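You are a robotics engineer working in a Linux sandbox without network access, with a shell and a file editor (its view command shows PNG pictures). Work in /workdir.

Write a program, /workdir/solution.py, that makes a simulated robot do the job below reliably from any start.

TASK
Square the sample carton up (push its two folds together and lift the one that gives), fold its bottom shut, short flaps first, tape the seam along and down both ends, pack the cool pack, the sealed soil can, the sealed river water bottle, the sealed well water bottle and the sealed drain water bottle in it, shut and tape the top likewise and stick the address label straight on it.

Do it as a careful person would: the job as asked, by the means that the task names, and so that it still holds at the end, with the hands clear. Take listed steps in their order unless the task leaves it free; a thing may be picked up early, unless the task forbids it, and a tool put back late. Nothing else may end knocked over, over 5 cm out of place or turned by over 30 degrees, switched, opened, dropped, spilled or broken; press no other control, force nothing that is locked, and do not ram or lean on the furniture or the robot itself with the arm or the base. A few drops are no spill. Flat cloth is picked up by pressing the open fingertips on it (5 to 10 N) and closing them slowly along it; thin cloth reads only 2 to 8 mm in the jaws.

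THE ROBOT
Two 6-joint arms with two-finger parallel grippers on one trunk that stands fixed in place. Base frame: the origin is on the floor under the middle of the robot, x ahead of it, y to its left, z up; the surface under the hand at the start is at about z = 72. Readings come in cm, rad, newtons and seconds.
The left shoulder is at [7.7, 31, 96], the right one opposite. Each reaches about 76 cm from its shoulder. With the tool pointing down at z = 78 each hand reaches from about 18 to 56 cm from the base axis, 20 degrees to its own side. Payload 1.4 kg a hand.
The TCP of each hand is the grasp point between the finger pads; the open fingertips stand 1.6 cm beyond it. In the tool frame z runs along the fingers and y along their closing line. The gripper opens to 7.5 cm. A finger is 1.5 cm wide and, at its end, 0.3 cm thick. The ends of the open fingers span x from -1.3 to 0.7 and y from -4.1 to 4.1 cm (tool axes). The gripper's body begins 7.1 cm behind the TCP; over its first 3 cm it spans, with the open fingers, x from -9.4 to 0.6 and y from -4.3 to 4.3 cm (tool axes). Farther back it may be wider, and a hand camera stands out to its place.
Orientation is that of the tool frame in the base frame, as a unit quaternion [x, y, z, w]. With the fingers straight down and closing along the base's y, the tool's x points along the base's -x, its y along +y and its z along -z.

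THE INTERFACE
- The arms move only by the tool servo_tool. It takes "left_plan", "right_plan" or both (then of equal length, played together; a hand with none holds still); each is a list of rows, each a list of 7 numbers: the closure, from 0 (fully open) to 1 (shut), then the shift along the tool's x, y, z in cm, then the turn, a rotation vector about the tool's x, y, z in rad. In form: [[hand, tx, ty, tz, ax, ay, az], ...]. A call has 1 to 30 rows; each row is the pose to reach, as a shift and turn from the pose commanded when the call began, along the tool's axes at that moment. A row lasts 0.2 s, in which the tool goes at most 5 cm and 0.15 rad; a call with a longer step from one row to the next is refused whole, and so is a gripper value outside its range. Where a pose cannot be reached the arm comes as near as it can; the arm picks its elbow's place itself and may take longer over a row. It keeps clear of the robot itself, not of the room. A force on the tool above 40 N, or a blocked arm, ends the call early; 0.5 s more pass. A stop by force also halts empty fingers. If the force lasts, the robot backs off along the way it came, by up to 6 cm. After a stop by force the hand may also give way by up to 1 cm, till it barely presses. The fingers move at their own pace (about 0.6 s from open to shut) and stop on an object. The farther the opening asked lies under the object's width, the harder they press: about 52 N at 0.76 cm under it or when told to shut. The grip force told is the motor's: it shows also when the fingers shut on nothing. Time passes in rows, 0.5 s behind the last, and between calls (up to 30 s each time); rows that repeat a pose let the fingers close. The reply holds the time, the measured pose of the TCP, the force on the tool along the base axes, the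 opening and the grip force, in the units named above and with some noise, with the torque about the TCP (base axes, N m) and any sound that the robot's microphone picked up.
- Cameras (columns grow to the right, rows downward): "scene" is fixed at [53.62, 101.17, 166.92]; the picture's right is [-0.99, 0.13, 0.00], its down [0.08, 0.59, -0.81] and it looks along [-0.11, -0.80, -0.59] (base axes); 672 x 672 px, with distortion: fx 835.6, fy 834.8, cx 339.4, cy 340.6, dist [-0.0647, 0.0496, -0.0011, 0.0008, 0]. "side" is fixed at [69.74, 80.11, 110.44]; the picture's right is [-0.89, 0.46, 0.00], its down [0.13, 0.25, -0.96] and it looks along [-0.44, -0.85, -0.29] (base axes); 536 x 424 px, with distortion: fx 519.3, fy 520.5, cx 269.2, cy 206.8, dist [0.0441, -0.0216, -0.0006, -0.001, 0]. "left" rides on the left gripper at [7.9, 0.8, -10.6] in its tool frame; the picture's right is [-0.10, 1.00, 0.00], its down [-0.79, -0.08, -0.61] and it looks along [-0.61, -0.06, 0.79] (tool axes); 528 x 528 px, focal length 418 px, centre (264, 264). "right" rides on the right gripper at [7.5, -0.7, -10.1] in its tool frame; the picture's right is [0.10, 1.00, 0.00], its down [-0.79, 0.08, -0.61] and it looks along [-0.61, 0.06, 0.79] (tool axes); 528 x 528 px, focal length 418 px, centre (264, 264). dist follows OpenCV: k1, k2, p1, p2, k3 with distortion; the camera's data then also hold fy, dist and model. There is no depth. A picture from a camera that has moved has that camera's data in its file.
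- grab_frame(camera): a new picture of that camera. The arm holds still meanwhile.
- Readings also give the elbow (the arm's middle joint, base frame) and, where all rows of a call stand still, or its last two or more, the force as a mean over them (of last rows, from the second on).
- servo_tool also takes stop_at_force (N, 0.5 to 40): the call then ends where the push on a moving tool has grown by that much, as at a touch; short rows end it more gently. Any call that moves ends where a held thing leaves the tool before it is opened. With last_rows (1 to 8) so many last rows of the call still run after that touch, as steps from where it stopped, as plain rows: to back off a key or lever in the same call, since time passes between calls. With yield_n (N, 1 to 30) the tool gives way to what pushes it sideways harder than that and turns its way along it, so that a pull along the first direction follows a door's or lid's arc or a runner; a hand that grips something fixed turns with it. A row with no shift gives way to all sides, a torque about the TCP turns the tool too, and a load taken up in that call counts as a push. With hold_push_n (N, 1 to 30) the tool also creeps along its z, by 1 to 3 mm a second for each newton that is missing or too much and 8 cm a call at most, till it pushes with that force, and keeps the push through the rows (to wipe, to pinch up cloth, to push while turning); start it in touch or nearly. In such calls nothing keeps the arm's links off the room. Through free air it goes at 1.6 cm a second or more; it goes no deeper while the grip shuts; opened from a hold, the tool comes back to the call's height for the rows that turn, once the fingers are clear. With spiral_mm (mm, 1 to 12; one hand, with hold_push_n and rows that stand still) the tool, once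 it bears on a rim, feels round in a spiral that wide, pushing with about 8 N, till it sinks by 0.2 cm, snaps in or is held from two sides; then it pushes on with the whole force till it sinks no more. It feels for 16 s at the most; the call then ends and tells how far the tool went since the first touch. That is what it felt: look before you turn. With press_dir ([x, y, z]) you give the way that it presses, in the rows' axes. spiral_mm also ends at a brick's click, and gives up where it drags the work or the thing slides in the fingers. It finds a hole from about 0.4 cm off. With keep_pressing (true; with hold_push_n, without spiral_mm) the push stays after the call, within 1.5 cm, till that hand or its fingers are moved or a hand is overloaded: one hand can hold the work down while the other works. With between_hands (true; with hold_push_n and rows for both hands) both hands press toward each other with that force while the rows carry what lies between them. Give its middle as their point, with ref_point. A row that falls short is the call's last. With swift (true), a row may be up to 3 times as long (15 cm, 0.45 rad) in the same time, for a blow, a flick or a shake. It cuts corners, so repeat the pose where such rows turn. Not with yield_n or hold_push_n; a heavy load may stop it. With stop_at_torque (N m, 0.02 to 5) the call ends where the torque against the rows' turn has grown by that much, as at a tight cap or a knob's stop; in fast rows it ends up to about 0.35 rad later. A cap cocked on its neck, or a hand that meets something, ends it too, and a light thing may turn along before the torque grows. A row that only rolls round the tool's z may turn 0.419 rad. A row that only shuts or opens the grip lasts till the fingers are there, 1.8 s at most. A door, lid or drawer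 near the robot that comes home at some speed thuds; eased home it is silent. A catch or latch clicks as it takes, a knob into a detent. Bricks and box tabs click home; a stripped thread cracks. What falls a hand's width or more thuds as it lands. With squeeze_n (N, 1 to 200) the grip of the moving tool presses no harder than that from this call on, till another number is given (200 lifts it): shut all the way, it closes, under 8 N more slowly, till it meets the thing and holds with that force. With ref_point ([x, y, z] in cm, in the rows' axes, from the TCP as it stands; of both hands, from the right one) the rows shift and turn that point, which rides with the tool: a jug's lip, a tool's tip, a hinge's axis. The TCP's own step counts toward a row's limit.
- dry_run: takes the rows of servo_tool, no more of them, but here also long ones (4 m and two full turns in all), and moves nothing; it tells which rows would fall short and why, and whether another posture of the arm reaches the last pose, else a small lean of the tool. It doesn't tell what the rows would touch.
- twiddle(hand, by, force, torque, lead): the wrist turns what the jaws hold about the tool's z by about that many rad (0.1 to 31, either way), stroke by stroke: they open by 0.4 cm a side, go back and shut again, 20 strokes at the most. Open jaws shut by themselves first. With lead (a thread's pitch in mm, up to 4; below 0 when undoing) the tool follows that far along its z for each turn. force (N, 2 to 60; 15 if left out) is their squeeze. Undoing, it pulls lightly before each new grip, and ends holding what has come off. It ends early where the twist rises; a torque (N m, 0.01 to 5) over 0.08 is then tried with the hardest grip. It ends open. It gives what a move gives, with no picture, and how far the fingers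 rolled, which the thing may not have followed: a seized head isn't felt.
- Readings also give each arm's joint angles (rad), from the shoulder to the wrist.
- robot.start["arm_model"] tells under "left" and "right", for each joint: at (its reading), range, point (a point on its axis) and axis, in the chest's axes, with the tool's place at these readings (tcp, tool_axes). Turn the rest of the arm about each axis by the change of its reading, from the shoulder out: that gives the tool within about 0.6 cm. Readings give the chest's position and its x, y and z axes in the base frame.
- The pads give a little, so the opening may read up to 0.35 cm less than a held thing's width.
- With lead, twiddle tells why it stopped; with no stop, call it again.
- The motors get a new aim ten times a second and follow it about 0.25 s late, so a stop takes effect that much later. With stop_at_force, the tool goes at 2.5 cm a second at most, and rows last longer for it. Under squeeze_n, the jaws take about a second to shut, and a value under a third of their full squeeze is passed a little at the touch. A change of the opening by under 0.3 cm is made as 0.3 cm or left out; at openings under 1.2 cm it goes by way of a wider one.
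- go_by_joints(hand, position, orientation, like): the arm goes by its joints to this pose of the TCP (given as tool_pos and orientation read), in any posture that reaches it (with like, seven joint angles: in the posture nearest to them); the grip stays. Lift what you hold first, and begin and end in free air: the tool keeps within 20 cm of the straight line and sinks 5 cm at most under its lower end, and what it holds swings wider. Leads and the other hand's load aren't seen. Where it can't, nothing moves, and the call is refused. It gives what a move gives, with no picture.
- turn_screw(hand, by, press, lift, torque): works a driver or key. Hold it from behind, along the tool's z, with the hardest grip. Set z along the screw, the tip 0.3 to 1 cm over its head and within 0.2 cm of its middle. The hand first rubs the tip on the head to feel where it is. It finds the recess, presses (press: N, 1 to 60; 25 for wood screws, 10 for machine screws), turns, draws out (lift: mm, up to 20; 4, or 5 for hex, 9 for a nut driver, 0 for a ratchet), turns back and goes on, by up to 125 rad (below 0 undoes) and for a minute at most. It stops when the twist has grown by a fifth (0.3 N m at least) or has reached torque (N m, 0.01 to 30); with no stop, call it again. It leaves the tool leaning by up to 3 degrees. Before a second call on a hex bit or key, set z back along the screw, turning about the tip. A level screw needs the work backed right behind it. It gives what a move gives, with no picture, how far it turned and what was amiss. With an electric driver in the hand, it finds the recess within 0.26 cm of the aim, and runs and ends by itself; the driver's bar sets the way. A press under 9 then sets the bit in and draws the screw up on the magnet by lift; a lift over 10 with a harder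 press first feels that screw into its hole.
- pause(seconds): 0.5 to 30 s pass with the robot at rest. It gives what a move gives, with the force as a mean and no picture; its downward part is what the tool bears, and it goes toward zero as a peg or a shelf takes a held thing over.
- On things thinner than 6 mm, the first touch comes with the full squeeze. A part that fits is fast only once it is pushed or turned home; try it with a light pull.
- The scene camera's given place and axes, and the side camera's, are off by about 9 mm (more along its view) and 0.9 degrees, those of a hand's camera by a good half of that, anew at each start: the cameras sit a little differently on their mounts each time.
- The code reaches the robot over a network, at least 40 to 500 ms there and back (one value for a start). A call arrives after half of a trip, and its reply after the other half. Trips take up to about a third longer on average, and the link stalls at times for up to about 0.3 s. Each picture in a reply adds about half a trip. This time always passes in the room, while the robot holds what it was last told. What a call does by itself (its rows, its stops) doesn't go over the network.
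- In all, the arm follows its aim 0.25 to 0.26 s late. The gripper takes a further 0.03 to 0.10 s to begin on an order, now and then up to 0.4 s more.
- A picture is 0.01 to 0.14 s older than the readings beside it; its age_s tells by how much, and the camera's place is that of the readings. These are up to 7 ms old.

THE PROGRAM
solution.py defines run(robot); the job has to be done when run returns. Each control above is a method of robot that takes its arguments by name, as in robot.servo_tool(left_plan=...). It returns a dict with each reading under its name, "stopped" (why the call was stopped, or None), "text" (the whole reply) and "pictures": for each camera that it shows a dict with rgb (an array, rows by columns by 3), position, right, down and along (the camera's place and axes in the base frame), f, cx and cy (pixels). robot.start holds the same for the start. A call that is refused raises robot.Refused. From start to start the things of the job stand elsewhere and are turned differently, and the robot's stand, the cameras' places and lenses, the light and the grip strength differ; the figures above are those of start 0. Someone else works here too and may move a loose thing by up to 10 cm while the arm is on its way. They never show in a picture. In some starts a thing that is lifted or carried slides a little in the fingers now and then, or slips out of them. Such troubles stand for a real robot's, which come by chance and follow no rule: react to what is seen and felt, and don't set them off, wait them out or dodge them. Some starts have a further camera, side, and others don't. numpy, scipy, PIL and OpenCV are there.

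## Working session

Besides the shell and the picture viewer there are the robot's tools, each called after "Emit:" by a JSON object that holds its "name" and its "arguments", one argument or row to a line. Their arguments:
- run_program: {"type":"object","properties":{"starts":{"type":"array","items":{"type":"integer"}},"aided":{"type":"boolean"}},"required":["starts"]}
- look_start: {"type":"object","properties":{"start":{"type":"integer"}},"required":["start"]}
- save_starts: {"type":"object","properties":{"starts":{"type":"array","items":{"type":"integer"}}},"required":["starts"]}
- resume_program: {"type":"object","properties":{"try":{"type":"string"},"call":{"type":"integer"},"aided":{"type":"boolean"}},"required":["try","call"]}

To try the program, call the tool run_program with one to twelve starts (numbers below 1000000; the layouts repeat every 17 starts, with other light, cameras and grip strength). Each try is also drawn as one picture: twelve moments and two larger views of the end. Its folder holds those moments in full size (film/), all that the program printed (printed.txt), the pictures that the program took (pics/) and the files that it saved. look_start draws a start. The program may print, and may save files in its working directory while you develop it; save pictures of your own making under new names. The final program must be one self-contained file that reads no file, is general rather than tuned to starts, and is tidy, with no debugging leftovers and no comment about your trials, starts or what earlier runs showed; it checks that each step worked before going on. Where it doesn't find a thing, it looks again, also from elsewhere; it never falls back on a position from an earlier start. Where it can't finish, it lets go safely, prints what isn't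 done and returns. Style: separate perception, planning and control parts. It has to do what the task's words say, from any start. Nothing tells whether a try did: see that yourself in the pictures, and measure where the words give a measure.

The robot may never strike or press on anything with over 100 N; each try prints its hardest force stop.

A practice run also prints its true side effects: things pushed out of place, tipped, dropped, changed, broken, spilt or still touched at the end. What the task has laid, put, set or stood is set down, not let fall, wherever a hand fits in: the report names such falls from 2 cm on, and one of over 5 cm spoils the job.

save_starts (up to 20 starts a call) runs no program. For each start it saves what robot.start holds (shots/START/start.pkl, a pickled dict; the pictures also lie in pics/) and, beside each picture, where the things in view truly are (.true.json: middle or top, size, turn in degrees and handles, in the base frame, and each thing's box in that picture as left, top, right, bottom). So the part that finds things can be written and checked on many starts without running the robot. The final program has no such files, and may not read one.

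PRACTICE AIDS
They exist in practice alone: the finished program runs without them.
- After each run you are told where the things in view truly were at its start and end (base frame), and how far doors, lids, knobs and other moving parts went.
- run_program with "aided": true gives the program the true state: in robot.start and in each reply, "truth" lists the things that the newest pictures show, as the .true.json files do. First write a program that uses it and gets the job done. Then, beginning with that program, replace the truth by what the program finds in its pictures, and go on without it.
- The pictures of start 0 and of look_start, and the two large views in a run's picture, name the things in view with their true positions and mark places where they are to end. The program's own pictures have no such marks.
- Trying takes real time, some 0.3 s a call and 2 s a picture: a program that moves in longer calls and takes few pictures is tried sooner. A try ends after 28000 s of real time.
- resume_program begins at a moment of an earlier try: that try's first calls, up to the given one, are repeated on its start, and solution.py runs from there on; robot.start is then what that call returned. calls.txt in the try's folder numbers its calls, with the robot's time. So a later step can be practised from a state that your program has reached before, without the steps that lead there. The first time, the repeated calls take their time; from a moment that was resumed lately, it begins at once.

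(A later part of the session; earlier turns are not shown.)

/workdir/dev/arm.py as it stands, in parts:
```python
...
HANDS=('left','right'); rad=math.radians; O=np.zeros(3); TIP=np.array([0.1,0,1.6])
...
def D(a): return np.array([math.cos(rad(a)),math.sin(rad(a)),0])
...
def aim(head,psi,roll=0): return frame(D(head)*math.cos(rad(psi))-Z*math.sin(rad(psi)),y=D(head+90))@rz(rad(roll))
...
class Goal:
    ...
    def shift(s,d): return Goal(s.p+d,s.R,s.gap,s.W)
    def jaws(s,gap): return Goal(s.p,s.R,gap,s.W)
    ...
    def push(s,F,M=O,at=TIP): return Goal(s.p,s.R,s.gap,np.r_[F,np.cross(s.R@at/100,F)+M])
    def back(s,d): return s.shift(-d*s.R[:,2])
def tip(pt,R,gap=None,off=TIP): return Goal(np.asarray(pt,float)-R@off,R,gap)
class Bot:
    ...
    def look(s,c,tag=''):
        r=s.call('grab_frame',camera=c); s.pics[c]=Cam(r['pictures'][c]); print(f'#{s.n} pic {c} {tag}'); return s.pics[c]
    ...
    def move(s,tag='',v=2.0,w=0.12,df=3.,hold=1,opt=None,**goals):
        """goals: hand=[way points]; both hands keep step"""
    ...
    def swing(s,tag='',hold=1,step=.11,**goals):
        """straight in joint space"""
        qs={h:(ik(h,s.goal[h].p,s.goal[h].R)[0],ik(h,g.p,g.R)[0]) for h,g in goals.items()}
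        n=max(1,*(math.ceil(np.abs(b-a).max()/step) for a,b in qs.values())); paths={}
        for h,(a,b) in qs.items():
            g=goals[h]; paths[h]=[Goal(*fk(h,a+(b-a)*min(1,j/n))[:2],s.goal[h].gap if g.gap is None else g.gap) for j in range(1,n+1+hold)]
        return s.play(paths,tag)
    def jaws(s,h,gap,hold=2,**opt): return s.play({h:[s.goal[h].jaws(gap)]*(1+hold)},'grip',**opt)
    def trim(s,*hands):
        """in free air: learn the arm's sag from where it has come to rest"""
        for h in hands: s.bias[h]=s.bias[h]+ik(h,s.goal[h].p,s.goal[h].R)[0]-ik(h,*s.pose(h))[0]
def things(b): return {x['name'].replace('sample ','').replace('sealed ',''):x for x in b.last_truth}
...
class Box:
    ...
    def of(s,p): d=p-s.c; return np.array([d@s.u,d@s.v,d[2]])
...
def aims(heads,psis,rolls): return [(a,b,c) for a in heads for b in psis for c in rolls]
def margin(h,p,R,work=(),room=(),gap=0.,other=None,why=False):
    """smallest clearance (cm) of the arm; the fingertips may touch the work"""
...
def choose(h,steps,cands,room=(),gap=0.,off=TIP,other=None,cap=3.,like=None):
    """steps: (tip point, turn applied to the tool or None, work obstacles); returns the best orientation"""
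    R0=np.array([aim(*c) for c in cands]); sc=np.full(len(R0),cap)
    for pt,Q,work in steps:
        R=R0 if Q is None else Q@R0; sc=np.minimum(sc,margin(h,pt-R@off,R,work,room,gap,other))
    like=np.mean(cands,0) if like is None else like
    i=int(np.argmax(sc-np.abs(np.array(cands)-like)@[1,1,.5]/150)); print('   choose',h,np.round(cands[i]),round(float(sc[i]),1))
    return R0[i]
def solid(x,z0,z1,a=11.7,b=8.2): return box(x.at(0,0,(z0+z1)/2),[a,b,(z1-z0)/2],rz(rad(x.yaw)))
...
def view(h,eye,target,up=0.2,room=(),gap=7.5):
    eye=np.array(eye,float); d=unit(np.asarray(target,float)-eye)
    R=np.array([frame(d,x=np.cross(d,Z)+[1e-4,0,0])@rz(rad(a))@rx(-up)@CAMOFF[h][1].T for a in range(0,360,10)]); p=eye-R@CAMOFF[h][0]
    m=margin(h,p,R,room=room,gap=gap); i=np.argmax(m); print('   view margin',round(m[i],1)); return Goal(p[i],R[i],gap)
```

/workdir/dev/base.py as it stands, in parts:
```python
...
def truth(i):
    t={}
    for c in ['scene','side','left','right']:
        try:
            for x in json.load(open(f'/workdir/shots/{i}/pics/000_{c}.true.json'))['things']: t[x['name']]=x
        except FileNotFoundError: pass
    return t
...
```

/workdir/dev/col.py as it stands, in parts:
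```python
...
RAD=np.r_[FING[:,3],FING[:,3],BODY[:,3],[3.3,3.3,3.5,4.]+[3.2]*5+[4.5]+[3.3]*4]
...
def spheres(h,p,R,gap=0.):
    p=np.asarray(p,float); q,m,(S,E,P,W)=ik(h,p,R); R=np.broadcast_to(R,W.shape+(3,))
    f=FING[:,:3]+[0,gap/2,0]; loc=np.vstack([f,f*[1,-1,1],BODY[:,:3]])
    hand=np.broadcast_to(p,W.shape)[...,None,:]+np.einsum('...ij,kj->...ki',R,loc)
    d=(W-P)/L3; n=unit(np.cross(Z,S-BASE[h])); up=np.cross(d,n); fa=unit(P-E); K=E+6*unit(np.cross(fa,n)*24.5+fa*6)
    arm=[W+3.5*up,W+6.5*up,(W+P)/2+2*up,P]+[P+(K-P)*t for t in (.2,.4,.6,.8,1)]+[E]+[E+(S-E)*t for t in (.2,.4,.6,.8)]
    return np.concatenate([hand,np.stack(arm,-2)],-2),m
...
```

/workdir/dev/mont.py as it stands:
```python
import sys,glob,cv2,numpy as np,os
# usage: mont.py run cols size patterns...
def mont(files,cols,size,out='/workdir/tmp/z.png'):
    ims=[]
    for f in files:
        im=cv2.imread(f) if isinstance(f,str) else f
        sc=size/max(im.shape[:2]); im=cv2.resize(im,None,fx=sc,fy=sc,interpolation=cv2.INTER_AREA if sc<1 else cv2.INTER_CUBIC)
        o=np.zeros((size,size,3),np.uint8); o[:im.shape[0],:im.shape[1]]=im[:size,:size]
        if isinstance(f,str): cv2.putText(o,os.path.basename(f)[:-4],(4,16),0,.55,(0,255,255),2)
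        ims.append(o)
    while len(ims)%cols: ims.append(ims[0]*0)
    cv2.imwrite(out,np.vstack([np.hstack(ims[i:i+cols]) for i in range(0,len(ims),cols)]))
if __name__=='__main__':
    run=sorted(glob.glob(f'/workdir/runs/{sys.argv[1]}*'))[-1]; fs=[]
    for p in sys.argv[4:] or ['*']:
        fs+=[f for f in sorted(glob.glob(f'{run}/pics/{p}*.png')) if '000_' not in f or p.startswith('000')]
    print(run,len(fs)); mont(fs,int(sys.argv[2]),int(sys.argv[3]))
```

```bash
cd /workdir
cd dev; python3 -c "
from arm import *
t=truth(7)
for k,x in t.items(): print(k,{a:b for a,b in x.items() if a not in('name','box')})
print()
for i in range(17):
    t=truth(i); o=[]
    for k in t:
        if 'carton' in k and k!='sample carton': continue
        x=t[k]; c=x.get('centre') or x.get('top'); o.append(k.replace('sealed ','').replace('sample ','')[:7]+'(%.0f,%.0f|%.0f)'%(c[0],c[1],x.get('yaw',0)))
    print(i,' '.join(sorted(o)))
" | cut -c1-420
```

```text
sample carton {'centre': [36.3, 14.1, 72.2], 'size': [23.0, 10.1, 0.4], 'yaw': -70.0, 'tilt': 0, 'foot_top_z': [72.0, 72.3]}
cool pack {'centre': [31.0, 35.9, 73.2], 'size': [10.8, 5.2, 2.4], 'yaw': -28.0, 'tilt': 0, 'foot_top_z': [72.0, 74.4]}
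sample carton inside {'top': [32.1, 12.6, 80.3], 'size': [21.8, 14.8], 'yaw': -70.0}
sealed soil can {'centre': [43.6, 46.7, 73.6], 'size': [5.4, 5.4, 3.2], 'yaw': -84.0, 'tilt': 0, 'foot_top_z': [72.0, 75.2]}
sealed river water bottle {'centre': [56.0, 19.3, 75.8], 'size': [3.9, 3.9, 7.6], 'yaw': 133.0, 'tilt': 0, 'foot_top_z': [72.0, 79.6]}
sealed well water bottle {'centre': [48.2, 33.5, 75.8], 'size': [3.9, 3.9, 7.6], 'yaw': 167.0, 'tilt': 0, 'foot_top_z': [72.0, 79.6]}
sealed drain water bottle {'centre': [55.4, 54.7, 75.8], 'size': [3.9, 3.9, 7.6], 'yaw': 44.0, 'tilt': 0, 'foot_top_z': [72.0, 79.6]}
address label {'centre': [58.8, 42.0, 79.5], 'size': [7.6, 11.4, 0.0], 'yaw': -82.0, 'tilt': 0, 'foot_top_z': [79.4, 79.6]}
red tape gun {'centre': [44.2, -27.6, 74.9], 'size': [30.7, 12.5, 5.8], 'yaw': 10.0, 'tilt': 0, 'foot_top_z': [72.0, 77.8], 'handles': [[35.3, -30.9, 74.9]]}
sample carton right bottom flap {'centre': [34.6, -7.2, 72.5], 'handles': [[30.7, -5.9, 72.4]], 'moves': 'turns', 'axis': [-0.33, 0.94, -0.03], 'pivot': [38.5, -5.9, 72.5], 'now': -0.0, 'shut_open': [90.0, 0.0]}
sample carton back bottom flap {'centre': [33.1, -4.0, 73.1], 'handles': [[31.3, -8.6, 73.1]], 'moves': 'turns', 'axis': [0.33, -0.94, 0.0], 'pivot': [36.9, -2.7, 73.1], 'now': 0.0, 'shut_open': [90.0, 0.0]}
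sample carton right wall {'centre': [42.9, -4.3, 72.5], 'moves': 'turns', 'axis': [-0.94, -0.33, 0.0], 'pivot': [40.2, 3.2, 72.3], 'now': 2.0, 'shut_open': [90.0, 0.0]}
sample carton back wall {'centre': [41.7, -1.0, 73.1], 'moves': 'turns', 'axis': [-0.94, -0.33, 0.0], 'pivot': [45.5, -11.8, 72.9], 'now': 178.0, 'shut_open': [90.0, 0.0]}

0 address(62,-7|-135) carton(33,-18|-135) cool pa(42,9|6) drain w(64,8|31) river w(48,20|-160) soil ca(56,17|168) well wa(52,5|-162)
1 address(50,6|-146) carton(25,-16|-125) cool pa(40,9|52) drain w(46,-7|28) label f(52,4|-146) river w(32,13|25) soil ca(53,20|-119) well wa(35,-3|62)
2 address(68,-4|-141) carton(33,-16|-104) cool pa(48,2|16) drain w(60,-14|-106) river w(54,-6|-73) soil ca(68,14|-102) well wa(55,13|154)
3 address(57,-11|-133) carton(25,-11|-143) cool pa(39,5|77) drain w(65,8|-101) label f(59,-13|-133) river w(50,-4|24) soil ca(52,18|-55) well wa(57,5|-70)
4 address(69,-3|-128) carton(32,-6|-122) cool pa(50,14|-134) drain w(46,20|-93) red tap(8,-47|-35) river w(62,-16|-38) soil ca(57,-2|33) well wa(52,6|-76)
5 address(61,-1|-171) carton(28,-18|-131) cool pa(40,4|42) drain w(49,23|48) river w(44,-7|-33) soil ca(43,17|-41) well wa(51,10|111)
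6 address(78,-7|-158) carton(52,-13|-142) cool pa(50,13|96) drain w(73,22|-78) river w(63,4|104) soil ca(62,18|123) well wa(73,6|29)
7 address(59,42|-82) carton(36,14|-70) cool pa(31,36|-28) drain w(55,55|44) red tap(44,-28|10) river w(56,19|133) soil ca(44,47|-84) well wa(48,34|167)
8 address(62,-7|-135) carton(33,-18|-135) cool pa(45,-4|-26) drain w(66,10|-12) river w(69,1|-135) soil ca(56,22|-83) well wa(52,-15|141)
9 address(59,38|-81) carton(44,7|-81) cool pa(52,52|-161) drain w(31,45|-11) river w(35,25|110) soil ca(41,46|-148) well wa(45,23|15)
10 address(65,-4|-162) carton(33,1|-129) cool pa(57,12|104) drain w(77,12|37) river w(68,25|-154) soil ca(56,30|163) well wa(51,24|56)
11 address(55,6|-159) carton(24,-18|-130) cool pa(39,-1|-144) drain w(48,-13|138) river w(35,7|-157) soil ca(52,18|56) well wa(37,16|-50)
12 address(70,1|-128) carton(40,-7|-156) cool pa(54,5|-45) drain w(67,16|-12) river w(62,23|-84) soil ca(57,34|19) well wa(43,17|102)
13 address(63,-14|-115) carton(32,-11|-141) cool pa(55,1|131) drain w(62,10|-55) river w(56,13|147) soil ca(68,6|-47) well wa(43,4|36)
14 address(67,-10|-141) carton(40,-4|-128) cool pa(52,11|-14) drain w(60,21|-73) river w(62,3|-127) soil ca(67,9|129) well wa(69,22|56)
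15 address(59,15|-91) carton(38,-16|-67) cool pa(34,7|65) drain w(34,23|4) river w(46,15|-150) soil ca(42,24|-70) well wa(64,-4|99)
16 address(58,-15|-120) carton(32,-27|-164) cool pa(40,-4|-159) drain w(65,0|105) river w(53,-3|-11) soil ca(59,9|-2) well wa(48,11|51)
```

```bash
cd /workdir; cat > dev/exp.py <<'E'
from arm import *
def lab(b):
    for k,x in things(b).items():
        if 'label' in k: print('    ',k,{a:v for a,v in x.items() if a not in('name','box')})
def main(b):
    c=np.array(b.truth['address label']['centre']); a=b.truth['address label']['yaw']; e=D(a+90); s=D(a); print(c,a)
    R=aim(a+90,10,-90); P=c-4.0*e
    print(margin('left',P-R@TIP,R,why=True), margin('left',P-aim(a+90,10,90)@TIP,aim(a+90,10,90),why=True))
    g=tip(P,R,3.0)
    b.swing(left=g.shift(-6*e+8*Z)); b.move(left=g.shift(-5*e),hold=2); b.trim('left'); b.move(left=g.shift(-5*e),hold=2); b.look('left')
    b.move(left=g,v=1.5,hold=2); b.look('left'); b.jaws('left',0,4); b.look('left'); lab(b)
    for d in (2,5,8,11):
        b.move(left=g.jaws(0).shift(-d*e+.15*d*Z),v=1,hold=1); b.look('left'); lab(b)
    b.move(left=g.jaws(0).shift(-11*e+16*Z)); b.look('left'); b.look('scene'); b.look('side'); lab(b)
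E
echo "044 201" > dev/resume.txt; python3 dev/dry.py
```

```text
resumed 044 201 t 370.9 370.9
[58.8 42.  79.5] -82.0
{'ik': -0.6, 'self': 8.1, 'table': 4.2} {'ik': -1.3, 'self': 8.3, 'table': 4.2}
  WARN #202  {'lik': 0.1}
  WARN #203  {'lik': -2.4}
  WARN #204  {'lik': -2.4}
  WARN #206  {'lik': -1.9}
  WARN #208 grip {'lik': -0.5}
     address label {'centre': [58.8, 42.0, 79.5], 'size': [7.6, 11.4, 0.0], 'yaw': -82.0, 'tilt': 0, 'foot_top_z': [79.4, 79.6]}
  WARN #210  {'lik': -1.2}
     address label {'centre': [58.8, 42.0, 79.5], 'size': [7.6, 11.4, 0.0], 'yaw': -82.0, 'tilt': 0, 'foot_top_z': [79.4, 79.6]}
  WARN #212  {'lik': -2.2}
     address label {'centre': [58.8, 42.0, 79.5], 'size': [7.6, 11.4, 0.0], 'yaw': -82.0, 'tilt': 0, 'foot_top_z': [79.4, 79.6]}
  WARN #214  {'lik': -3.4, 'lself': 0.4}
     address label {'centre': [58.8, 42.0, 79.5], 'size': [7.6, 11.4, 0.0], 'yaw': -82.0, 'tilt': 0, 'foot_top_z': [79.4, 79.6]}
  WARN #216  {'lik': -4.6, 'lself': -2.3}
     address label {'centre': [58.8, 42.0, 79.5], 'size': [7.6, 11.4, 0.0], 'yaw': -82.0, 'tilt': 0, 'foot_top_z': [79.4, 79.6]}
  WARN #218  {'lik': -4.0, 'lself': -1.6}
     address label {'centre': [58.8, 42.0, 79.5], 'size': [7.6, 11.4, 0.0], 'yaw': -82.0, 'tilt': 0, 'foot_top_z': [79.4, 79.6]}
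dry done
```

```bash
cd /workdir; cat > tmp/lf.py <<'E'
import sys; sys.path.insert(0,'/workdir/dev')
from arm import *
for i in range(17):
    t=truth(i)['address label']; c=np.array(t['centre']); a=t['yaw']; e=D(a+90); out=[]
    for h in HANDS:
      for dh in (-40,-20,0,20,40):
        ok=[]
        for psi in (10,20,30,40):
            m=max(min(margin(h,c-d*e+max(0,d-4)*.4*Z-R@TIP,R) for d in (4,8,13)) for R in (aim(a+90+dh,psi,90),aim(a+90+dh,psi,-90)))
            if m>.6: ok.append(psi//10)
        if ok: out.append(f"{h[0]}{dh}:{''.join(map(str,ok))}")
    print(i,*out)
E
python3 tmp/lf.py
```

```text
0 l-40:1 l-20:1234 l0:1234 l20:1234 l40:1234 r20:123 r40:1234
1 l-40:234 l-20:1234 l0:1234 l20:234 l40:34
2 l-20:1 l0:1234 l20:1234 l40:1234 r40:12
3 l-40:1234 l-20:1234 l0:1234 l20:1234 l40:1234 r20:1234 r40:1234
4 l-40:1 l-20:123 l0:1234 l20:1234 l40:1234 r20:1 r40:1234
5 l0:12 l20:1234 l40:1234
6
7 l-40:1234 l-20:234 l0:234 l20:234 l40:1234
8 l-40:1 l-20:1234 l0:1234 l20:1234 l40:1234 r20:123 r40:1234
9 l-40:1234 l-20:234 l0:34 l20:234 l40:1234
10 l0:12 l20:1234 l40:1234
11 l-20:234 l0:1234 l20:1234 l40:234
12 l-20:123 l0:1234 l20:1234 l40:1234 r20:1 r40:123
13 l-40:1234 l-20:1234 l0:1234 l20:123 r-20:12 r0:1234 r20:1234 r40:1234
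14 l-20:12 l0:1234 l20:1234 l40:1234 r40:1234
15 l-40:234 l-20:234 l0:234 l20:1234 l40:1234 r0:1 r20:1234 r40:1234
16 l-40:1234 l-20:1234 l0:1234 l20:1234 l40:1 r-20:34 r0:1234 r20:1234 r40:234
```

```bash
cd /workdir; cat > dev/exp.py <<'E'
from arm import *
def lab(b):
    for k,x in things(b).items():
        if 'label' in k: print('    ',k,{a:v for a,v in x.items() if a not in('name','box')})
def main(b):
    c=np.array(b.truth['address label']['centre']); a=b.truth['address label']['yaw']; e=D(a+90); s=D(a); print(c,a)
    R=aim(a+90,28,-90); P=c-4.1*e-.2*Z
    g=tip(P,R,3.0)
    b.swing(left=g.shift(-4*e+8*Z)); b.move(left=g.back(4),hold=2); b.trim('left'); b.move(left=g.back(4),hold=2); b.look('left')
    b.move(left=g,v=1.5,hold=2); b.look('left'); b.jaws('left',0,4); b.look('left'); lab(b)
    for d in (2,5,8,11):
        b.move(left=g.jaws(0).shift(-d*.8*e+.6*d*Z),v=1,hold=1); b.look('left'); lab(b)
    b.move(left=g.jaws(0).shift(-6*e+18*Z)); b.look('left'); b.look('scene'); b.look('side'); lab(b)
E
python3 dev/dry.py | grep -v address
```

```text
resumed 044 201 t 370.9 370.9
[58.8 42.  79.5] -82.0
dry done
```

Emit:
{"name": "resume_program", "arguments": {
  "try": "044_start7",
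  "call": 201,
  "aided": true
}}

```text
start 7: the program ran to its end; ended at 396 s after 21 calls; force stops 0; side effects: pk label is still touched; picture: runs/048_start7/film.png
truly, at the start (base frame, cm): sample carton middle [36.3, 14.1, 72.2], turned -70.0 degrees; cool pack middle [31.0, 35.9, 73.2], turned -28.0 degrees; sample carton inside top [32.1, 12.6, 80.3], turned -70.0 degrees; sealed soil can middle [43.6, 46.7, 73.6], turned -84.0 degrees; sealed river water bottle middle [56.0, 19.3, 75.8], turned 133.0 degrees; sealed well water bottle middle [48.2, 33.5, 75.8], turned 167.0 degrees; sealed drain water bottle middle [55.4, 54.7, 75.8], turned 44.0 degrees; address label middle [58.8, 42.0, 79.5], turned -82.0 degrees; red tape gun middle [44.2, -27.6, 74.9], turned 10.0 degrees; sample carton right bottom flap middle [34.6, -7.2, 72.5], turned to -0.0 degrees (shut 90.0, open 0.0); sample carton back bottom flap middle [33.1, -4.0, 73.1], turned to 0.0 degrees (shut 90.0, open 0.0); sample carton right wall middle [42.9, -4.3, 72.5], turned to 2.0 degrees (shut 90.0, open 0.0); sample carton back wall middle [41.7, -1.0, 73.1], turned to 178.0 degrees (shut 90.0, open 0.0)
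truly, at the end (base frame, cm): sample carton middle [32.5, -9.9, 85.1], turned -51.0 degrees; cool pack middle [31.0, 35.9, 73.2], turned -28.0 degrees; sample carton inside top [38.9, -4.8, 89.6], turned -51.0 degrees; sealed soil can middle [43.6, 46.7, 73.6], turned -84.0 degrees; sealed river water bottle middle [56.0, 19.3, 75.8], turned 133.0 degrees; sealed well water bottle middle [48.2, 33.5, 75.8], turned 167.0 degrees; sealed drain water bottle middle [55.4, 54.7, 75.8], turned 44.0 degrees; address label middle [51.9, 41.0, 94.8], turned -83.0 degrees; red tape gun middle [40.8, -38.6, 74.9], turned -75.0 degrees; sample carton right bottom flap middle [43.7, -10.7, 89.8], turned to 89.8 degrees (shut 90.0, open 0.0); sample carton right top flap middle [46.2, -13.9, 76.4], turned to 0.4 degrees (shut 90.0, open 0.0); sample carton front bottom flap middle [35.7, -7.3, 90.2], turned to 89.5 degrees (shut 90.0, open 0.0); label feeder middle [61.4, 42.4, 75.7], turned -82.0 degrees; sample carton front top flap middle [32.6, -9.8, 76.0], turned to 1.4 degrees (shut 90.0, open 0.0); sample carton back bottom flap middle [42.1, -2.2, 90.2], turned to 90.1 degrees (shut 90.0, open 0.0); sample carton back wall middle [45.3, 0.3, 85.1], turned to 90.1 degrees (shut 90.0, open 0.0)
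truly, parts that move: sample carton right bottom flap turns from 90 (shut) to 0 (open) degrees: -0 at the start, -0 to 89.8 on the way, 89.8 at the end; sample carton back bottom flap turns from 90 (shut) to 0 (open) degrees: 0 at the start, 0 to 90.1 on the way, 90.1 at the end; sample carton right wall turns from 90 (shut) to 0 (open) degrees: 2 at the start, 2 to 2 on the way, 2 at the end; sample carton back wall turns from 90 (shut) to 0 (open) degrees: 178 at the start, 90.1 to 178 on the way, 90.1 at the end; sample carton left wall turns from 90 (shut) to 0 (open) degrees: 89.9 at the start, 89.9 to 89.9 on the way, 89.9 at the end; sample carton left bottom flap turns from 90 (shut) to 0 (open) degrees: 89.8 at the start, 89.8 to 89.8 on the way, 89.8 at the end; sample carton left top flap turns from 90 (shut) to 0 (open) degrees: -1 at the start, -1 to -1 on the way, -1 at the end; sample carton front bottom flap turns from 90 (shut) to 0 (open) degrees: 89.5 at the start, 89.5 to 89.5 on the way, 89.5 at the end
```

```bash
cd /workdir; dev/lg | grep -v pic | cut -c1-220; python3 dev/mont.py 0 5 300
```

```text
/workdir/runs/048_start7
resumed 044 201 t 370.9 370.9
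[58.8 42.  79.5] -82.0
#202  L p49,38,88 e-0.1,-0.1,-0.3 a0 F-0,-0,1 g3.0 
#203  L p49,41,88 e0.1,-0.1,-0.3 a0 F0,-0,2 g3.0 
#204  L p50,41,82 e0.0,0.0,-0.1 a0 F-1,-0,2 g3.0 
#205  L p50,41,82 e0.0,-0.1,-0.0 a0 F-1,-0,1 g3.0 
#207  L p53,41,80 e-0.0,-0.0,0.2 a1 F-2,-1,2 g3.0 
#209 grip L p54,41,81 e0.2,0.1,0.7 a2 F-3,0,3 g0.0 
     address label {'centre': [59.2, 42.1, 80.5], 'size': [7.6, 11.4, 0.0], 'yaw': -82.0, 'tilt': 0, 'foot_top_z': [79.5, 81.5]}
     label feeder {'centre': [61.4, 42.4, 75.7], 'size': [12.0, 11.8, 7.5], 'yaw': -82.0, 'tilt': 0, 'foot_top_z': [72.0, 79.5]}
#211  L p52,41,81 e0.1,-0.1,0.1 a0 F2,0,-2 g0.0 
     address label {'centre': [57.5, 41.4, 80.8], 'size': [7.6, 11.4, 0.0], 'yaw': -83.0, 'tilt': 7, 'foot_top_z': [79.5, 82.1]}
     label feeder {'centre': [61.4, 42.4, 75.7], 'size': [12.0, 11.8, 7.5], 'yaw': -82.0, 'tilt': 0, 'foot_top_z': [72.0, 79.5]}
#213  L p49,41,83 e-0.1,-0.1,-0.2 a0 F1,-0,-1 g0.0 
     address label {'centre': [54.8, 41.0, 81.6], 'size': [7.6, 11.4, 0.0], 'yaw': -83.0, 'tilt': 19, 'foot_top_z': [79.5, 83.6]}
     label feeder {'centre': [61.4, 42.4, 75.7], 'size': [12.0, 11.8, 7.5], 'yaw': -82.0, 'tilt': 0, 'foot_top_z': [72.0, 79.5]}
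#215  L p47,40,85 e-0.1,0.0,0.0 a0 F2,0,-1 g0.0 
     address label {'centre': [52.1, 40.8, 82.5], 'size': [7.6, 11.4, 0.0], 'yaw': -83.0, 'tilt': 32, 'foot_top_z': [79.5, 85.6]}
     label feeder {'centre': [61.4, 42.4, 75.7], 'size': [12.0, 11.8, 7.5], 'yaw': -82.0, 'tilt': 0, 'foot_top_z': [72.0, 79.5]}
#217  L p45,40,87 e-0.1,0.0,-0.0 a0 F2,0,-2 g0.0 
     address label {'centre': [49.2, 40.4, 83.7], 'size': [7.6, 11.4, 0.0], 'yaw': -83.0, 'tilt': 40, 'foot_top_z': [80.1, 87.3]}
     label feeder {'centre': [61.4, 42.4, 75.7], 'size': [12.0, 11.8, 7.5], 'yaw': -82.0, 'tilt': 0, 'foot_top_z': [72.0, 79.5]}
#219  L p47,40,98 e-0.1,-0.1,-0.1 a1 F0,0,-3 g0.0 
     address label {'centre': [51.9, 41.0, 94.8], 'size': [7.6, 11.4, 0.0], 'yaw': -83.0, 'tilt': 40, 'foot_top_z': [91.2, 98.5]}
     label feeder {'centre': [61.4, 42.4, 75.7], 'size': [12.0, 11.8, 7.5], 'yaw': -82.0, 'tilt': 0, 'foot_top_z': [72.0, 79.5]}
/workdir/runs/048_start7 10
```

View /workdir/tmp/z.png

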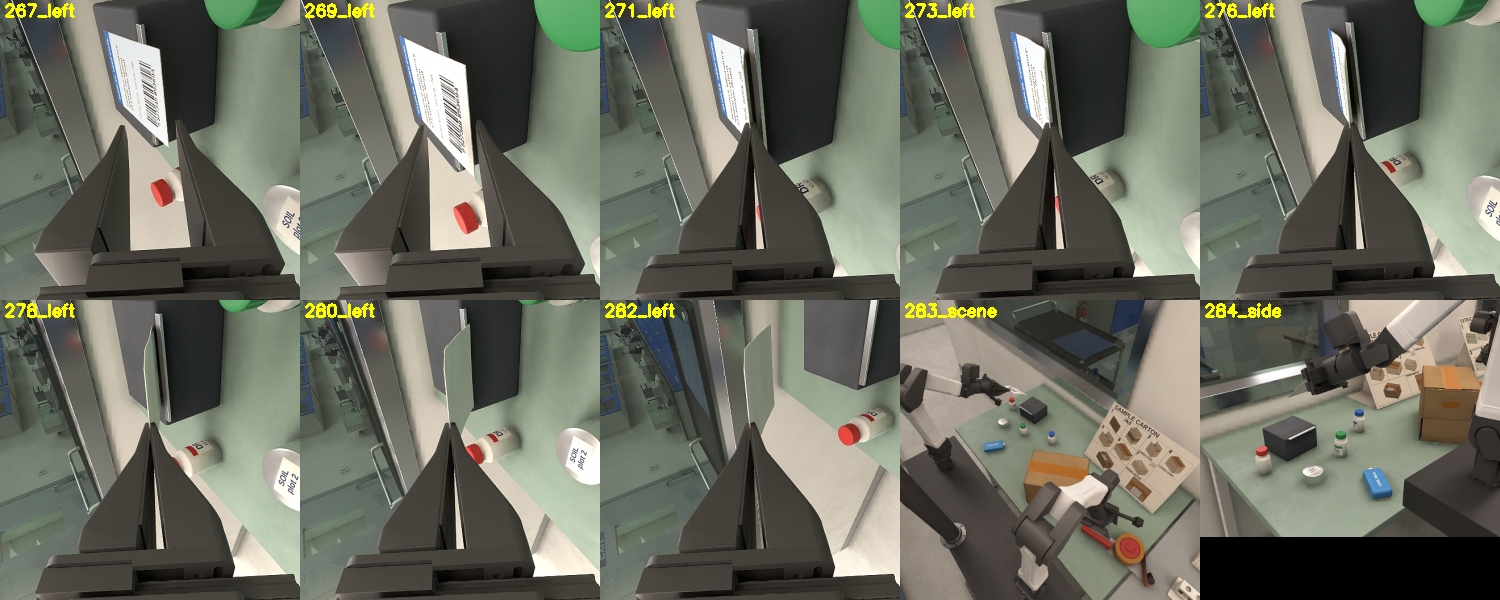

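```bash
cd /workdir; cat > dev/exp.py <<'E'
from arm import *
def lab(b,x):
    t=things(b).get('address label')
    if t: print('     label',x.of(np.array(t['centre'])).round(1),t['yaw'],t['tilt'],t['foot_top_z'])
def main(b):
    x=Box((38.9,-4.8),-51,18.45); H=x.H; work=[solid(x,0,H)]
    R=aim(x.yaw,34,-90); E=x.at(5.7,3,H)
    at=lambda t,up=0:tip(E-9.7*math.cos(rad(t))*x.u+(9.7*math.sin(rad(t))+up)*Z,R,0)
    b.swing(left=at(45,4),right=view('right',x.at(12,-16,H+14),x.at(0,3,H),room=work)); b.trim('left'); b.move(left=at(45,3),hold=3); b.look('right'); lab(b,x)
    b.move(left=at(45,0),v=.7,hold=2); b.look('right'); lab(b,x)
    for t in (30,15,4):
        b.move(left=at(t),v=.7,hold=2); b.look('right'); lab(b,x)
    b.look('left')
    b.move(left=at(4,.3).jaws(.9),hold=3); b.look('right'); lab(b,x)
    for d in (1,2.5,5):
        b.move(left=at(4,.3).jaws(.9).shift(-d*x.u),v=.5,hold=2); b.look('right'); lab(b,x)
    b.move(left=at(4,6).jaws(.9).shift(-7*x.u),v=1,hold=2); b.look('right'); lab(b,x); b.look('left')
E
echo "048 219" > dev/resume.txt; python3 dev/dry.py | grep -v label
```

```text
resumed 048 219 t 395.4 395.4
   view margin 7.3
dry done
```

Emit:
{"name": "resume_program", "arguments": {
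  "try": "048_start7",
  "call": 219,
  "aided": true
}}

```text
start 7: the program ran to its end; ended at 421 s after 23 calls; force stops 0; side effects: pk label is still touched; picture: runs/049_start7/film.png
truly, at the start (base frame, cm): sample carton middle [36.3, 14.1, 72.2], turned -70.0 degrees; cool pack middle [31.0, 35.9, 73.2], turned -28.0 degrees; sample carton inside top [32.1, 12.6, 80.3], turned -70.0 degrees; sealed soil can middle [43.6, 46.7, 73.6], turned -84.0 degrees; sealed river water bottle middle [56.0, 19.3, 75.8], turned 133.0 degrees; sealed well water bottle middle [48.2, 33.5, 75.8], turned 167.0 degrees; sealed drain water bottle middle [55.4, 54.7, 75.8], turned 44.0 degrees; address label middle [58.8, 42.0, 79.5], turned -82.0 degrees; red tape gun middle [44.2, -27.6, 74.9], turned 10.0 degrees; sample carton right bottom flap middle [34.6, -7.2, 72.5], turned to -0.0 degrees (shut 90.0, open 0.0); sample carton back bottom flap middle [33.1, -4.0, 73.1], turned to 0.0 degrees (shut 90.0, open 0.0); sample carton right wall middle [42.9, -4.3, 72.5], turned to 2.0 degrees (shut 90.0, open 0.0); sample carton back wall middle [41.7, -1.0, 73.1], turned to 178.0 degrees (shut 90.0, open 0.0)
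truly, at the end (base frame, cm): sample carton middle [29.0, -3.7, 85.1], turned -30.0 degrees; cool pack middle [31.0, 35.9, 73.2], turned -28.0 degrees; sample carton inside top [33.1, 3.4, 89.6], turned -30.0 degrees; sealed soil can middle [43.6, 46.7, 73.6], turned -84.0 degrees; sealed river water bottle middle [56.0, 19.3, 75.8], turned 133.0 degrees; sealed well water bottle middle [48.2, 33.5, 75.8], turned 167.0 degrees; sealed drain water bottle middle [55.4, 54.7, 75.8], turned 44.0 degrees; address label middle [36.4, 4.3, 94.0], turned -121.0 degrees; sample carton back bottom flap middle [35.1, 6.9, 90.2], turned to 89.9 degrees (shut 90.0, open 0.0); sample carton left bottom flap middle [26.5, 7.2, 89.8], turned to 89.7 degrees (shut 90.0, open 0.0); sample carton front bottom flap middle [31.0, -0.2, 90.2], turned to 89.5 degrees (shut 90.0, open 0.0); sample carton right bottom flap middle [39.7, -0.5, 89.8], turned to 89.7 degrees (shut 90.0, open 0.0); sample carton back wall middle [37.2, 10.4, 85.1], turned to 90.1 degrees (shut 90.0, open 0.0); sample carton left wall middle [23.0, 9.2, 85.1], turned to 89.9 degrees (shut 90.0, open 0.0); sample carton right wall middle [43.2, -2.5, 85.1], turned to 89.9 degrees (shut 90.0, open 0.0); sample carton back top flap middle [37.2, 10.4, 76.0], turned to 0.1 degrees (shut 90.0, open 0.0)
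truly, parts that move: sample carton right bottom flap turns from 90 (shut) to 0 (open) degrees: -0 at the start, -0 to 89.8 on the way, 89.7 at the end; sample carton back bottom flap turns from 90 (shut) to 0 (open) degrees: 0 at the start, 0 to 90.1 on the way, 89.9 at the end; sample carton right wall turns from 90 (shut) to 0 (open) degrees: 2 at the start, 2 to 89.9 on the way, 89.9 at the end; sample carton back wall turns from 90 (shut) to 0 (open) degrees: 178 at the start, 90.1 to 178 on the way, 90.1 at the end; sample carton left wall turns from 90 (shut) to 0 (open) degrees: 89.9 at the start, 89.9 to 89.9 on the way, 89.9 at the end; sample carton left bottom flap turns from 90 (shut) to 0 (open) degrees: 89.8 at the start, 89.7 to 89.8 on the way, 89.7 at the end; sample carton left top flap turns from 90 (shut) to 0 (open) degrees: -1 at the start, -1 to -1 on the way, -1 at the end; sample carton front bottom flap turns from 90 (shut) to 0 (open) degrees: 89.5 at the start, 89.5 to 89.5 on the way, 89.5 at the end
```

```bash
cd /workdir; dev/lg | grep -v pic | cut -c1-220; python3 dev/mont.py 0 4 380
```

```text
/workdir/runs/049_start7
resumed 048 219 t 395.4 395.4
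   view margin 7.3
#220  L p40,-1,102 e-0.2,-0.1,-0.2 a0 F-2,1,-0 g0.0 | R p38,-12,99 e-0.1,-0.0,-0.2 a0 F1,1,-0 g7.5 
#221  L p40,-1,101 e0.0,-0.2,0.2 a1 F0,0,1 g0.0 
     label [ 2.1  2.6 25.4] -142.0 45 [93.4, 101.3]
#223  L p40,-1,98 e-0.0,-0.1,0.0 a0 F0,-0,1 g0.0 
     label [ 2.   2.5 22.3] -142.0 44 [90.4, 98.1]
#225  L p39,0,96 e0.2,0.0,-0.1 a1 F2,-2,-0 g0.0 
     label [ 1.2  2.6 21.2] -142.0 29 [90.4, 96.0]
#227  L p38,1,94 e0.2,0.1,-0.1 a0 F-0,-1,1 g0.0 
     label [ 0.5  2.7 20. ] -142.0 14 [90.4, 93.7]
#229  L p38,1,93 e0.3,-0.1,0.6 a1 F0,-0,2 g0.0 
     label [ 0.5  2.5 19.5] -142.0 2 [90.5, 92.6]
#232  L p38,1,92 e0.1,-0.0,0.0 a0 F1,-1,-1 g1.0 
     label [ 0.2  2.5 19.1] -142.0 7 [90.4, 91.8]
#234  L p38,2,93 e0.2,-0.0,0.2 a0 F2,-2,-1 g1.0 
     label [-0.5  2.7 19.2] -141.0 11 [90.4, 92.1]
#236  L p37,3,93 e0.3,-0.0,0.2 a0 F2,-2,-1 g1.0 
     label [-2.   3.  19.2] -138.0 11 [90.4, 92.1]
#238  L p35,5,93 e0.3,-0.1,0.2 a1 F2,-2,-0 g1.0 
     label [-4.3  3.4 19.2] -133.0 11 [90.4, 92.1]
#240  L p34,7,98 e0.0,0.1,-0.1 a1 F-1,-0,-2 g1.0 
     label [-8.6  3.8 22. ] -121.0 66 [90.4, 97.6]
/workdir/runs/049_start7 12
```

View /workdir/tmp/z.png

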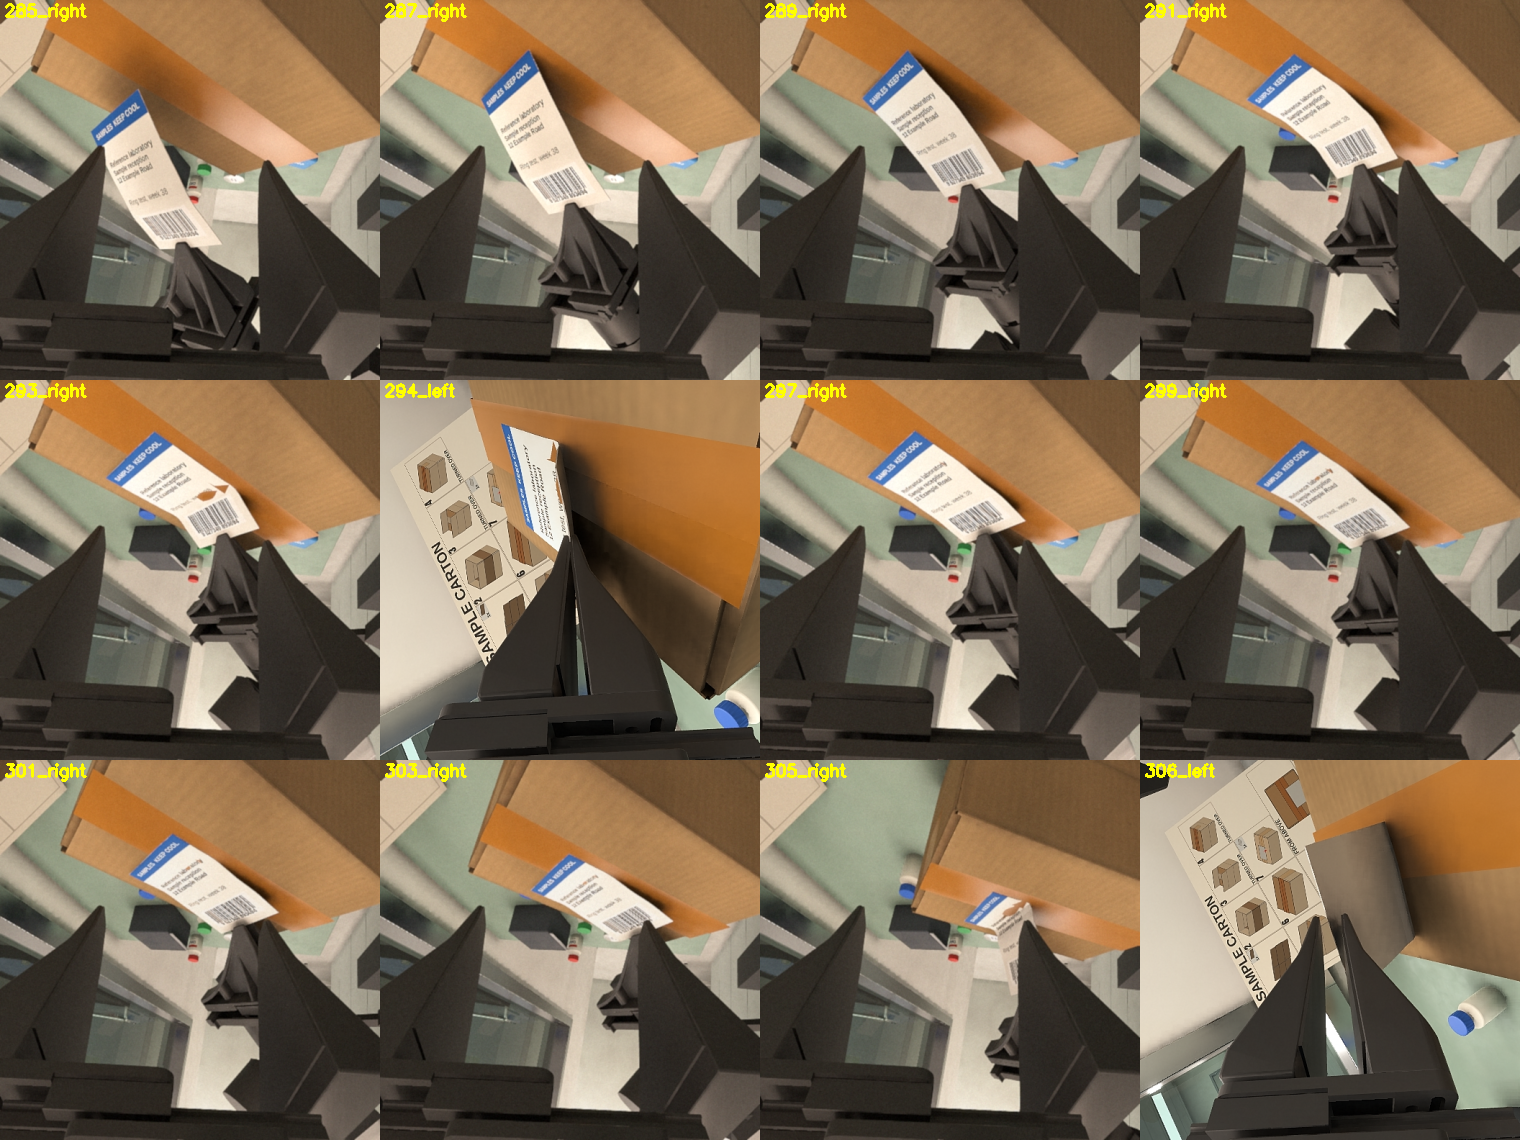

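```bash
cd /workdir; cat > dev/exp.py <<'E'
from arm import *
def lab(b,x):
    t=things(b).get('address label')
    if t: print('     label',x.of(np.array(t['centre'])).round(1),t['yaw'],t['tilt'],t['foot_top_z'])
def main(b):
    x=Box((38.9,-4.8),-51,18.45); H=x.H; work=[solid(x,0,H)]
    R=aim(x.yaw,34,-90); E=x.at(5.7,3,H)
    at=lambda t,up=0,L=9.7:tip(E-L*math.cos(rad(t))*x.u+(L*math.sin(rad(t))+up)*Z,R,0)
    oth=(spheres('left',at(25).p,R)[0],RAD)
    Q=choose('right',[(x.at(u,3,H),None,work) for u in (4.5,-1)],aims(range(0,180,15),(50,60,70),range(-90,91,30)),other=oth)
    pr=lambda u,f,up=0,v=3:tip(x.at(u,v,H+up),Q,0).push(-f*Z)
    b.move(left=at(45,0),v=.7,hold=1); b.move(left=at(30,0,9.9),v=.7)
    b.swing(right=pr(4.5,0,6)); b.move(right=[pr(4.5,0,1),pr(4.5,0),pr(4.5,8)],v=1,hold=2); b.look('right'); lab(b,x)
    b.move(left=at(8,0,9.9).push(-2*x.u),v=.7,hold=2); b.look('right'); lab(b,x)
    b.move(right=pr(0,8).push(-8*Z-2*x.u),v=.7); b.look('right'); b.look('left'); lab(b,x)
    b.move(left=at(6,0,9.9).jaws(.9),right=pr(0,14),hold=3); lab(b,x)
    for d in (1.5,3,5):
        b.move(left=at(6,0,9.9).jaws(.9).shift(-d*x.u),v=.5,hold=2); b.look('right'); lab(b,x)
    b.move(left=at(6,8,9.9).jaws(.9).shift(-12*x.u),v=1,hold=2); b.look('right'); lab(b,x); b.look('left')
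E
echo "049 221" > dev/resume.txt; python3 dev/dry.py | grep -v label
```

```text
resumed 049 221 t 400.8 400.8
   choose right [105  50  60] 2.4
  WARN #224  {'rik': 0.2}
  WARN #225  {'rik': 0.7}
dry done
```

Emit:
{"name": "resume_program", "arguments": {
  "try": "049_start7",
  "call": 221,
  "aided": true
}}

```text
start 7: the program ran to its end; ended at 428 s after 20 calls; force stops 0; side effects: pk label is still touched; picture: runs/050_start7/film.png
truly, at the start (base frame, cm): sample carton middle [36.3, 14.1, 72.2], turned -70.0 degrees; cool pack middle [31.0, 35.9, 73.2], turned -28.0 degrees; sample carton inside top [32.1, 12.6, 80.3], turned -70.0 degrees; sealed soil can middle [43.6, 46.7, 73.6], turned -84.0 degrees; sealed river water bottle middle [56.0, 19.3, 75.8], turned 133.0 degrees; sealed well water bottle middle [48.2, 33.5, 75.8], turned 167.0 degrees; sealed drain water bottle middle [55.4, 54.7, 75.8], turned 44.0 degrees; address label middle [58.8, 42.0, 79.5], turned -82.0 degrees; red tape gun middle [44.2, -27.6, 74.9], turned 10.0 degrees; sample carton right bottom flap middle [34.6, -7.2, 72.5], turned to -0.0 degrees (shut 90.0, open 0.0); sample carton back bottom flap middle [33.1, -4.0, 73.1], turned to 0.0 degrees (shut 90.0, open 0.0); sample carton right wall middle [42.9, -4.3, 72.5], turned to 2.0 degrees (shut 90.0, open 0.0); sample carton back wall middle [41.7, -1.0, 73.1], turned to 178.0 degrees (shut 90.0, open 0.0)
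truly, at the end (base frame, cm): sample carton middle [32.4, -9.4, 85.1], turned -51.0 degrees; cool pack middle [31.0, 35.9, 73.2], turned -28.0 degrees; sample carton inside top [38.7, -4.2, 89.6], turned -51.0 degrees; sealed soil can middle [43.6, 46.7, 73.6], turned -84.0 degrees; sealed river water bottle middle [56.0, 19.3, 75.8], turned 133.0 degrees; sealed well water bottle middle [48.2, 33.5, 75.8], turned 167.0 degrees; sealed drain water bottle middle [55.4, 54.7, 75.8], turned 44.0 degrees; address label middle [40.8, -2.4, 90.5], turned -141.0 degrees; sample carton back bottom flap middle [41.9, -1.6, 90.2], turned to 90.3 degrees (shut 90.0, open 0.0); sample carton right bottom flap middle [43.6, -10.1, 89.8], turned to 90.0 degrees (shut 90.0, open 0.0); sample carton front bottom flap middle [35.6, -6.8, 90.2], turned to 89.5 degrees (shut 90.0, open 0.0); sample carton back wall middle [45.1, 1.0, 85.1], turned to 90.1 degrees (shut 90.0, open 0.0); sample carton right wall middle [46.1, -13.3, 85.1], turned to 89.9 degrees (shut 90.0, open 0.0); sample carton left bottom flap middle [33.9, 1.7, 89.8], turned to 90.0 degrees (shut 90.0, open 0.0); sample carton left wall middle [31.4, 4.9, 85.1], turned to 89.9 degrees (shut 90.0, open 0.0); sample carton back top flap middle [45.0, 0.9, 76.0], turned to 1.5 degrees (shut 90.0, open 0.0)
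truly, parts that move: sample carton right bottom flap turns from 90 (shut) to 0 (open) degrees: -0 at the start, -0 to 90 on the way, 90 at the end; sample carton back bottom flap turns from 90 (shut) to 0 (open) degrees: 0 at the start, 0 to 90.3 on the way, 90.3 at the end; sample carton right wall turns from 90 (shut) to 0 (open) degrees: 2 at the start, 2 to 89.9 on the way, 89.9 at the end; sample carton back wall turns from 90 (shut) to 0 (open) degrees: 178 at the start, 90.1 to 178 on the way, 90.1 at the end; sample carton right top flap turns from 90 (shut) to 0 (open) degrees: 0.4 at the start, 0.4 to 0.4 on the way, 0.4 at the end; sample carton front bottom flap turns from 90 (shut) to 0 (open) degrees: 89.5 at the start, 89.5 to 89.5 on the way, 89.5 at the end; sample carton front top flap turns from 90 (shut) to 0 (open) degrees: 1.4 at the start, -0.3 to 1.4 on the way, -0.3 at the end; sample carton left bottom flap turns from 90 (shut) to 0 (open) degrees: 89.8 at the start, 89.8 to 90 on the way, 90 at the end
```

```bash
cd /workdir; dev/lg | grep -v pic | cut -c1-220; python3 dev/mont.py 0 5 300
```

```text
/workdir/runs/050_start7
resumed 049 221 t 400.8 400.8
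   choose right [105  50  60] 2.4
#222  L p40,-1,98 e-0.0,-0.1,0.0 a0 F0,1,2 g0.0 
#223  L p39,0,96 e0.2,0.1,0.1 a0 F2,-2,1 g0.0 
#224  R p45,-8,98 e0.1,-0.2,0.2 a0 F4,1,2 g0.0 
#225  R p44,-7,92 e-0.2,-0.0,0.2 a1 F0,1,8 g0.0 
     label [ 0.6  2.7 21.3] -142.0 50 [90.4, 96.1]
#227  L p38,2,93 e0.1,0.2,0.1 a1 F1,-1,2 g0.0 
     label [ 0.   2.7 19.6] -141.0 3 [90.4, 92.8]
#229  R p43,-5,92 e1.5,-1.3,0.0 a4 F4,-5,11 g0.0 
     label [-0.2  2.9 19.5] -141.0 1 [90.4, 92.7]
#232  L p38,2,92 e0.1,0.3,-0.0 a1 F0,0,1 g0.9 | R p43,-5,92 e1.5,-1.2,-0.1 a5 F2,-4,15 g0.0 
     label [-0.5  2.9 19.3] -141.0 0 [90.4, 92.2]
#233  L p37,3,92 e-0.0,0.0,0.1 a0 F2,-1,-0 g0.9 
     label [-0.7  3.  18.5] -141.0 0 [90.4, 90.7]
#235  L p36,4,93 e0.2,0.1,0.3 a1 F2,-2,-1 g0.9 
     label [-0.7  3.  18.5] -141.0 0 [90.4, 90.7]
#237  L p35,5,93 e0.3,0.0,0.1 a0 F2,-1,-1 g0.9 
     label [-0.7  3.  18.5] -141.0 0 [90.4, 90.7]
#239  L p30,11,100 e0.1,0.1,0.1 a1 F-1,-1,-2 g0.9 
     label [-0.7  3.  18.5] -141.0 0 [90.3, 90.7]
/workdir/runs/050_start7 9
```

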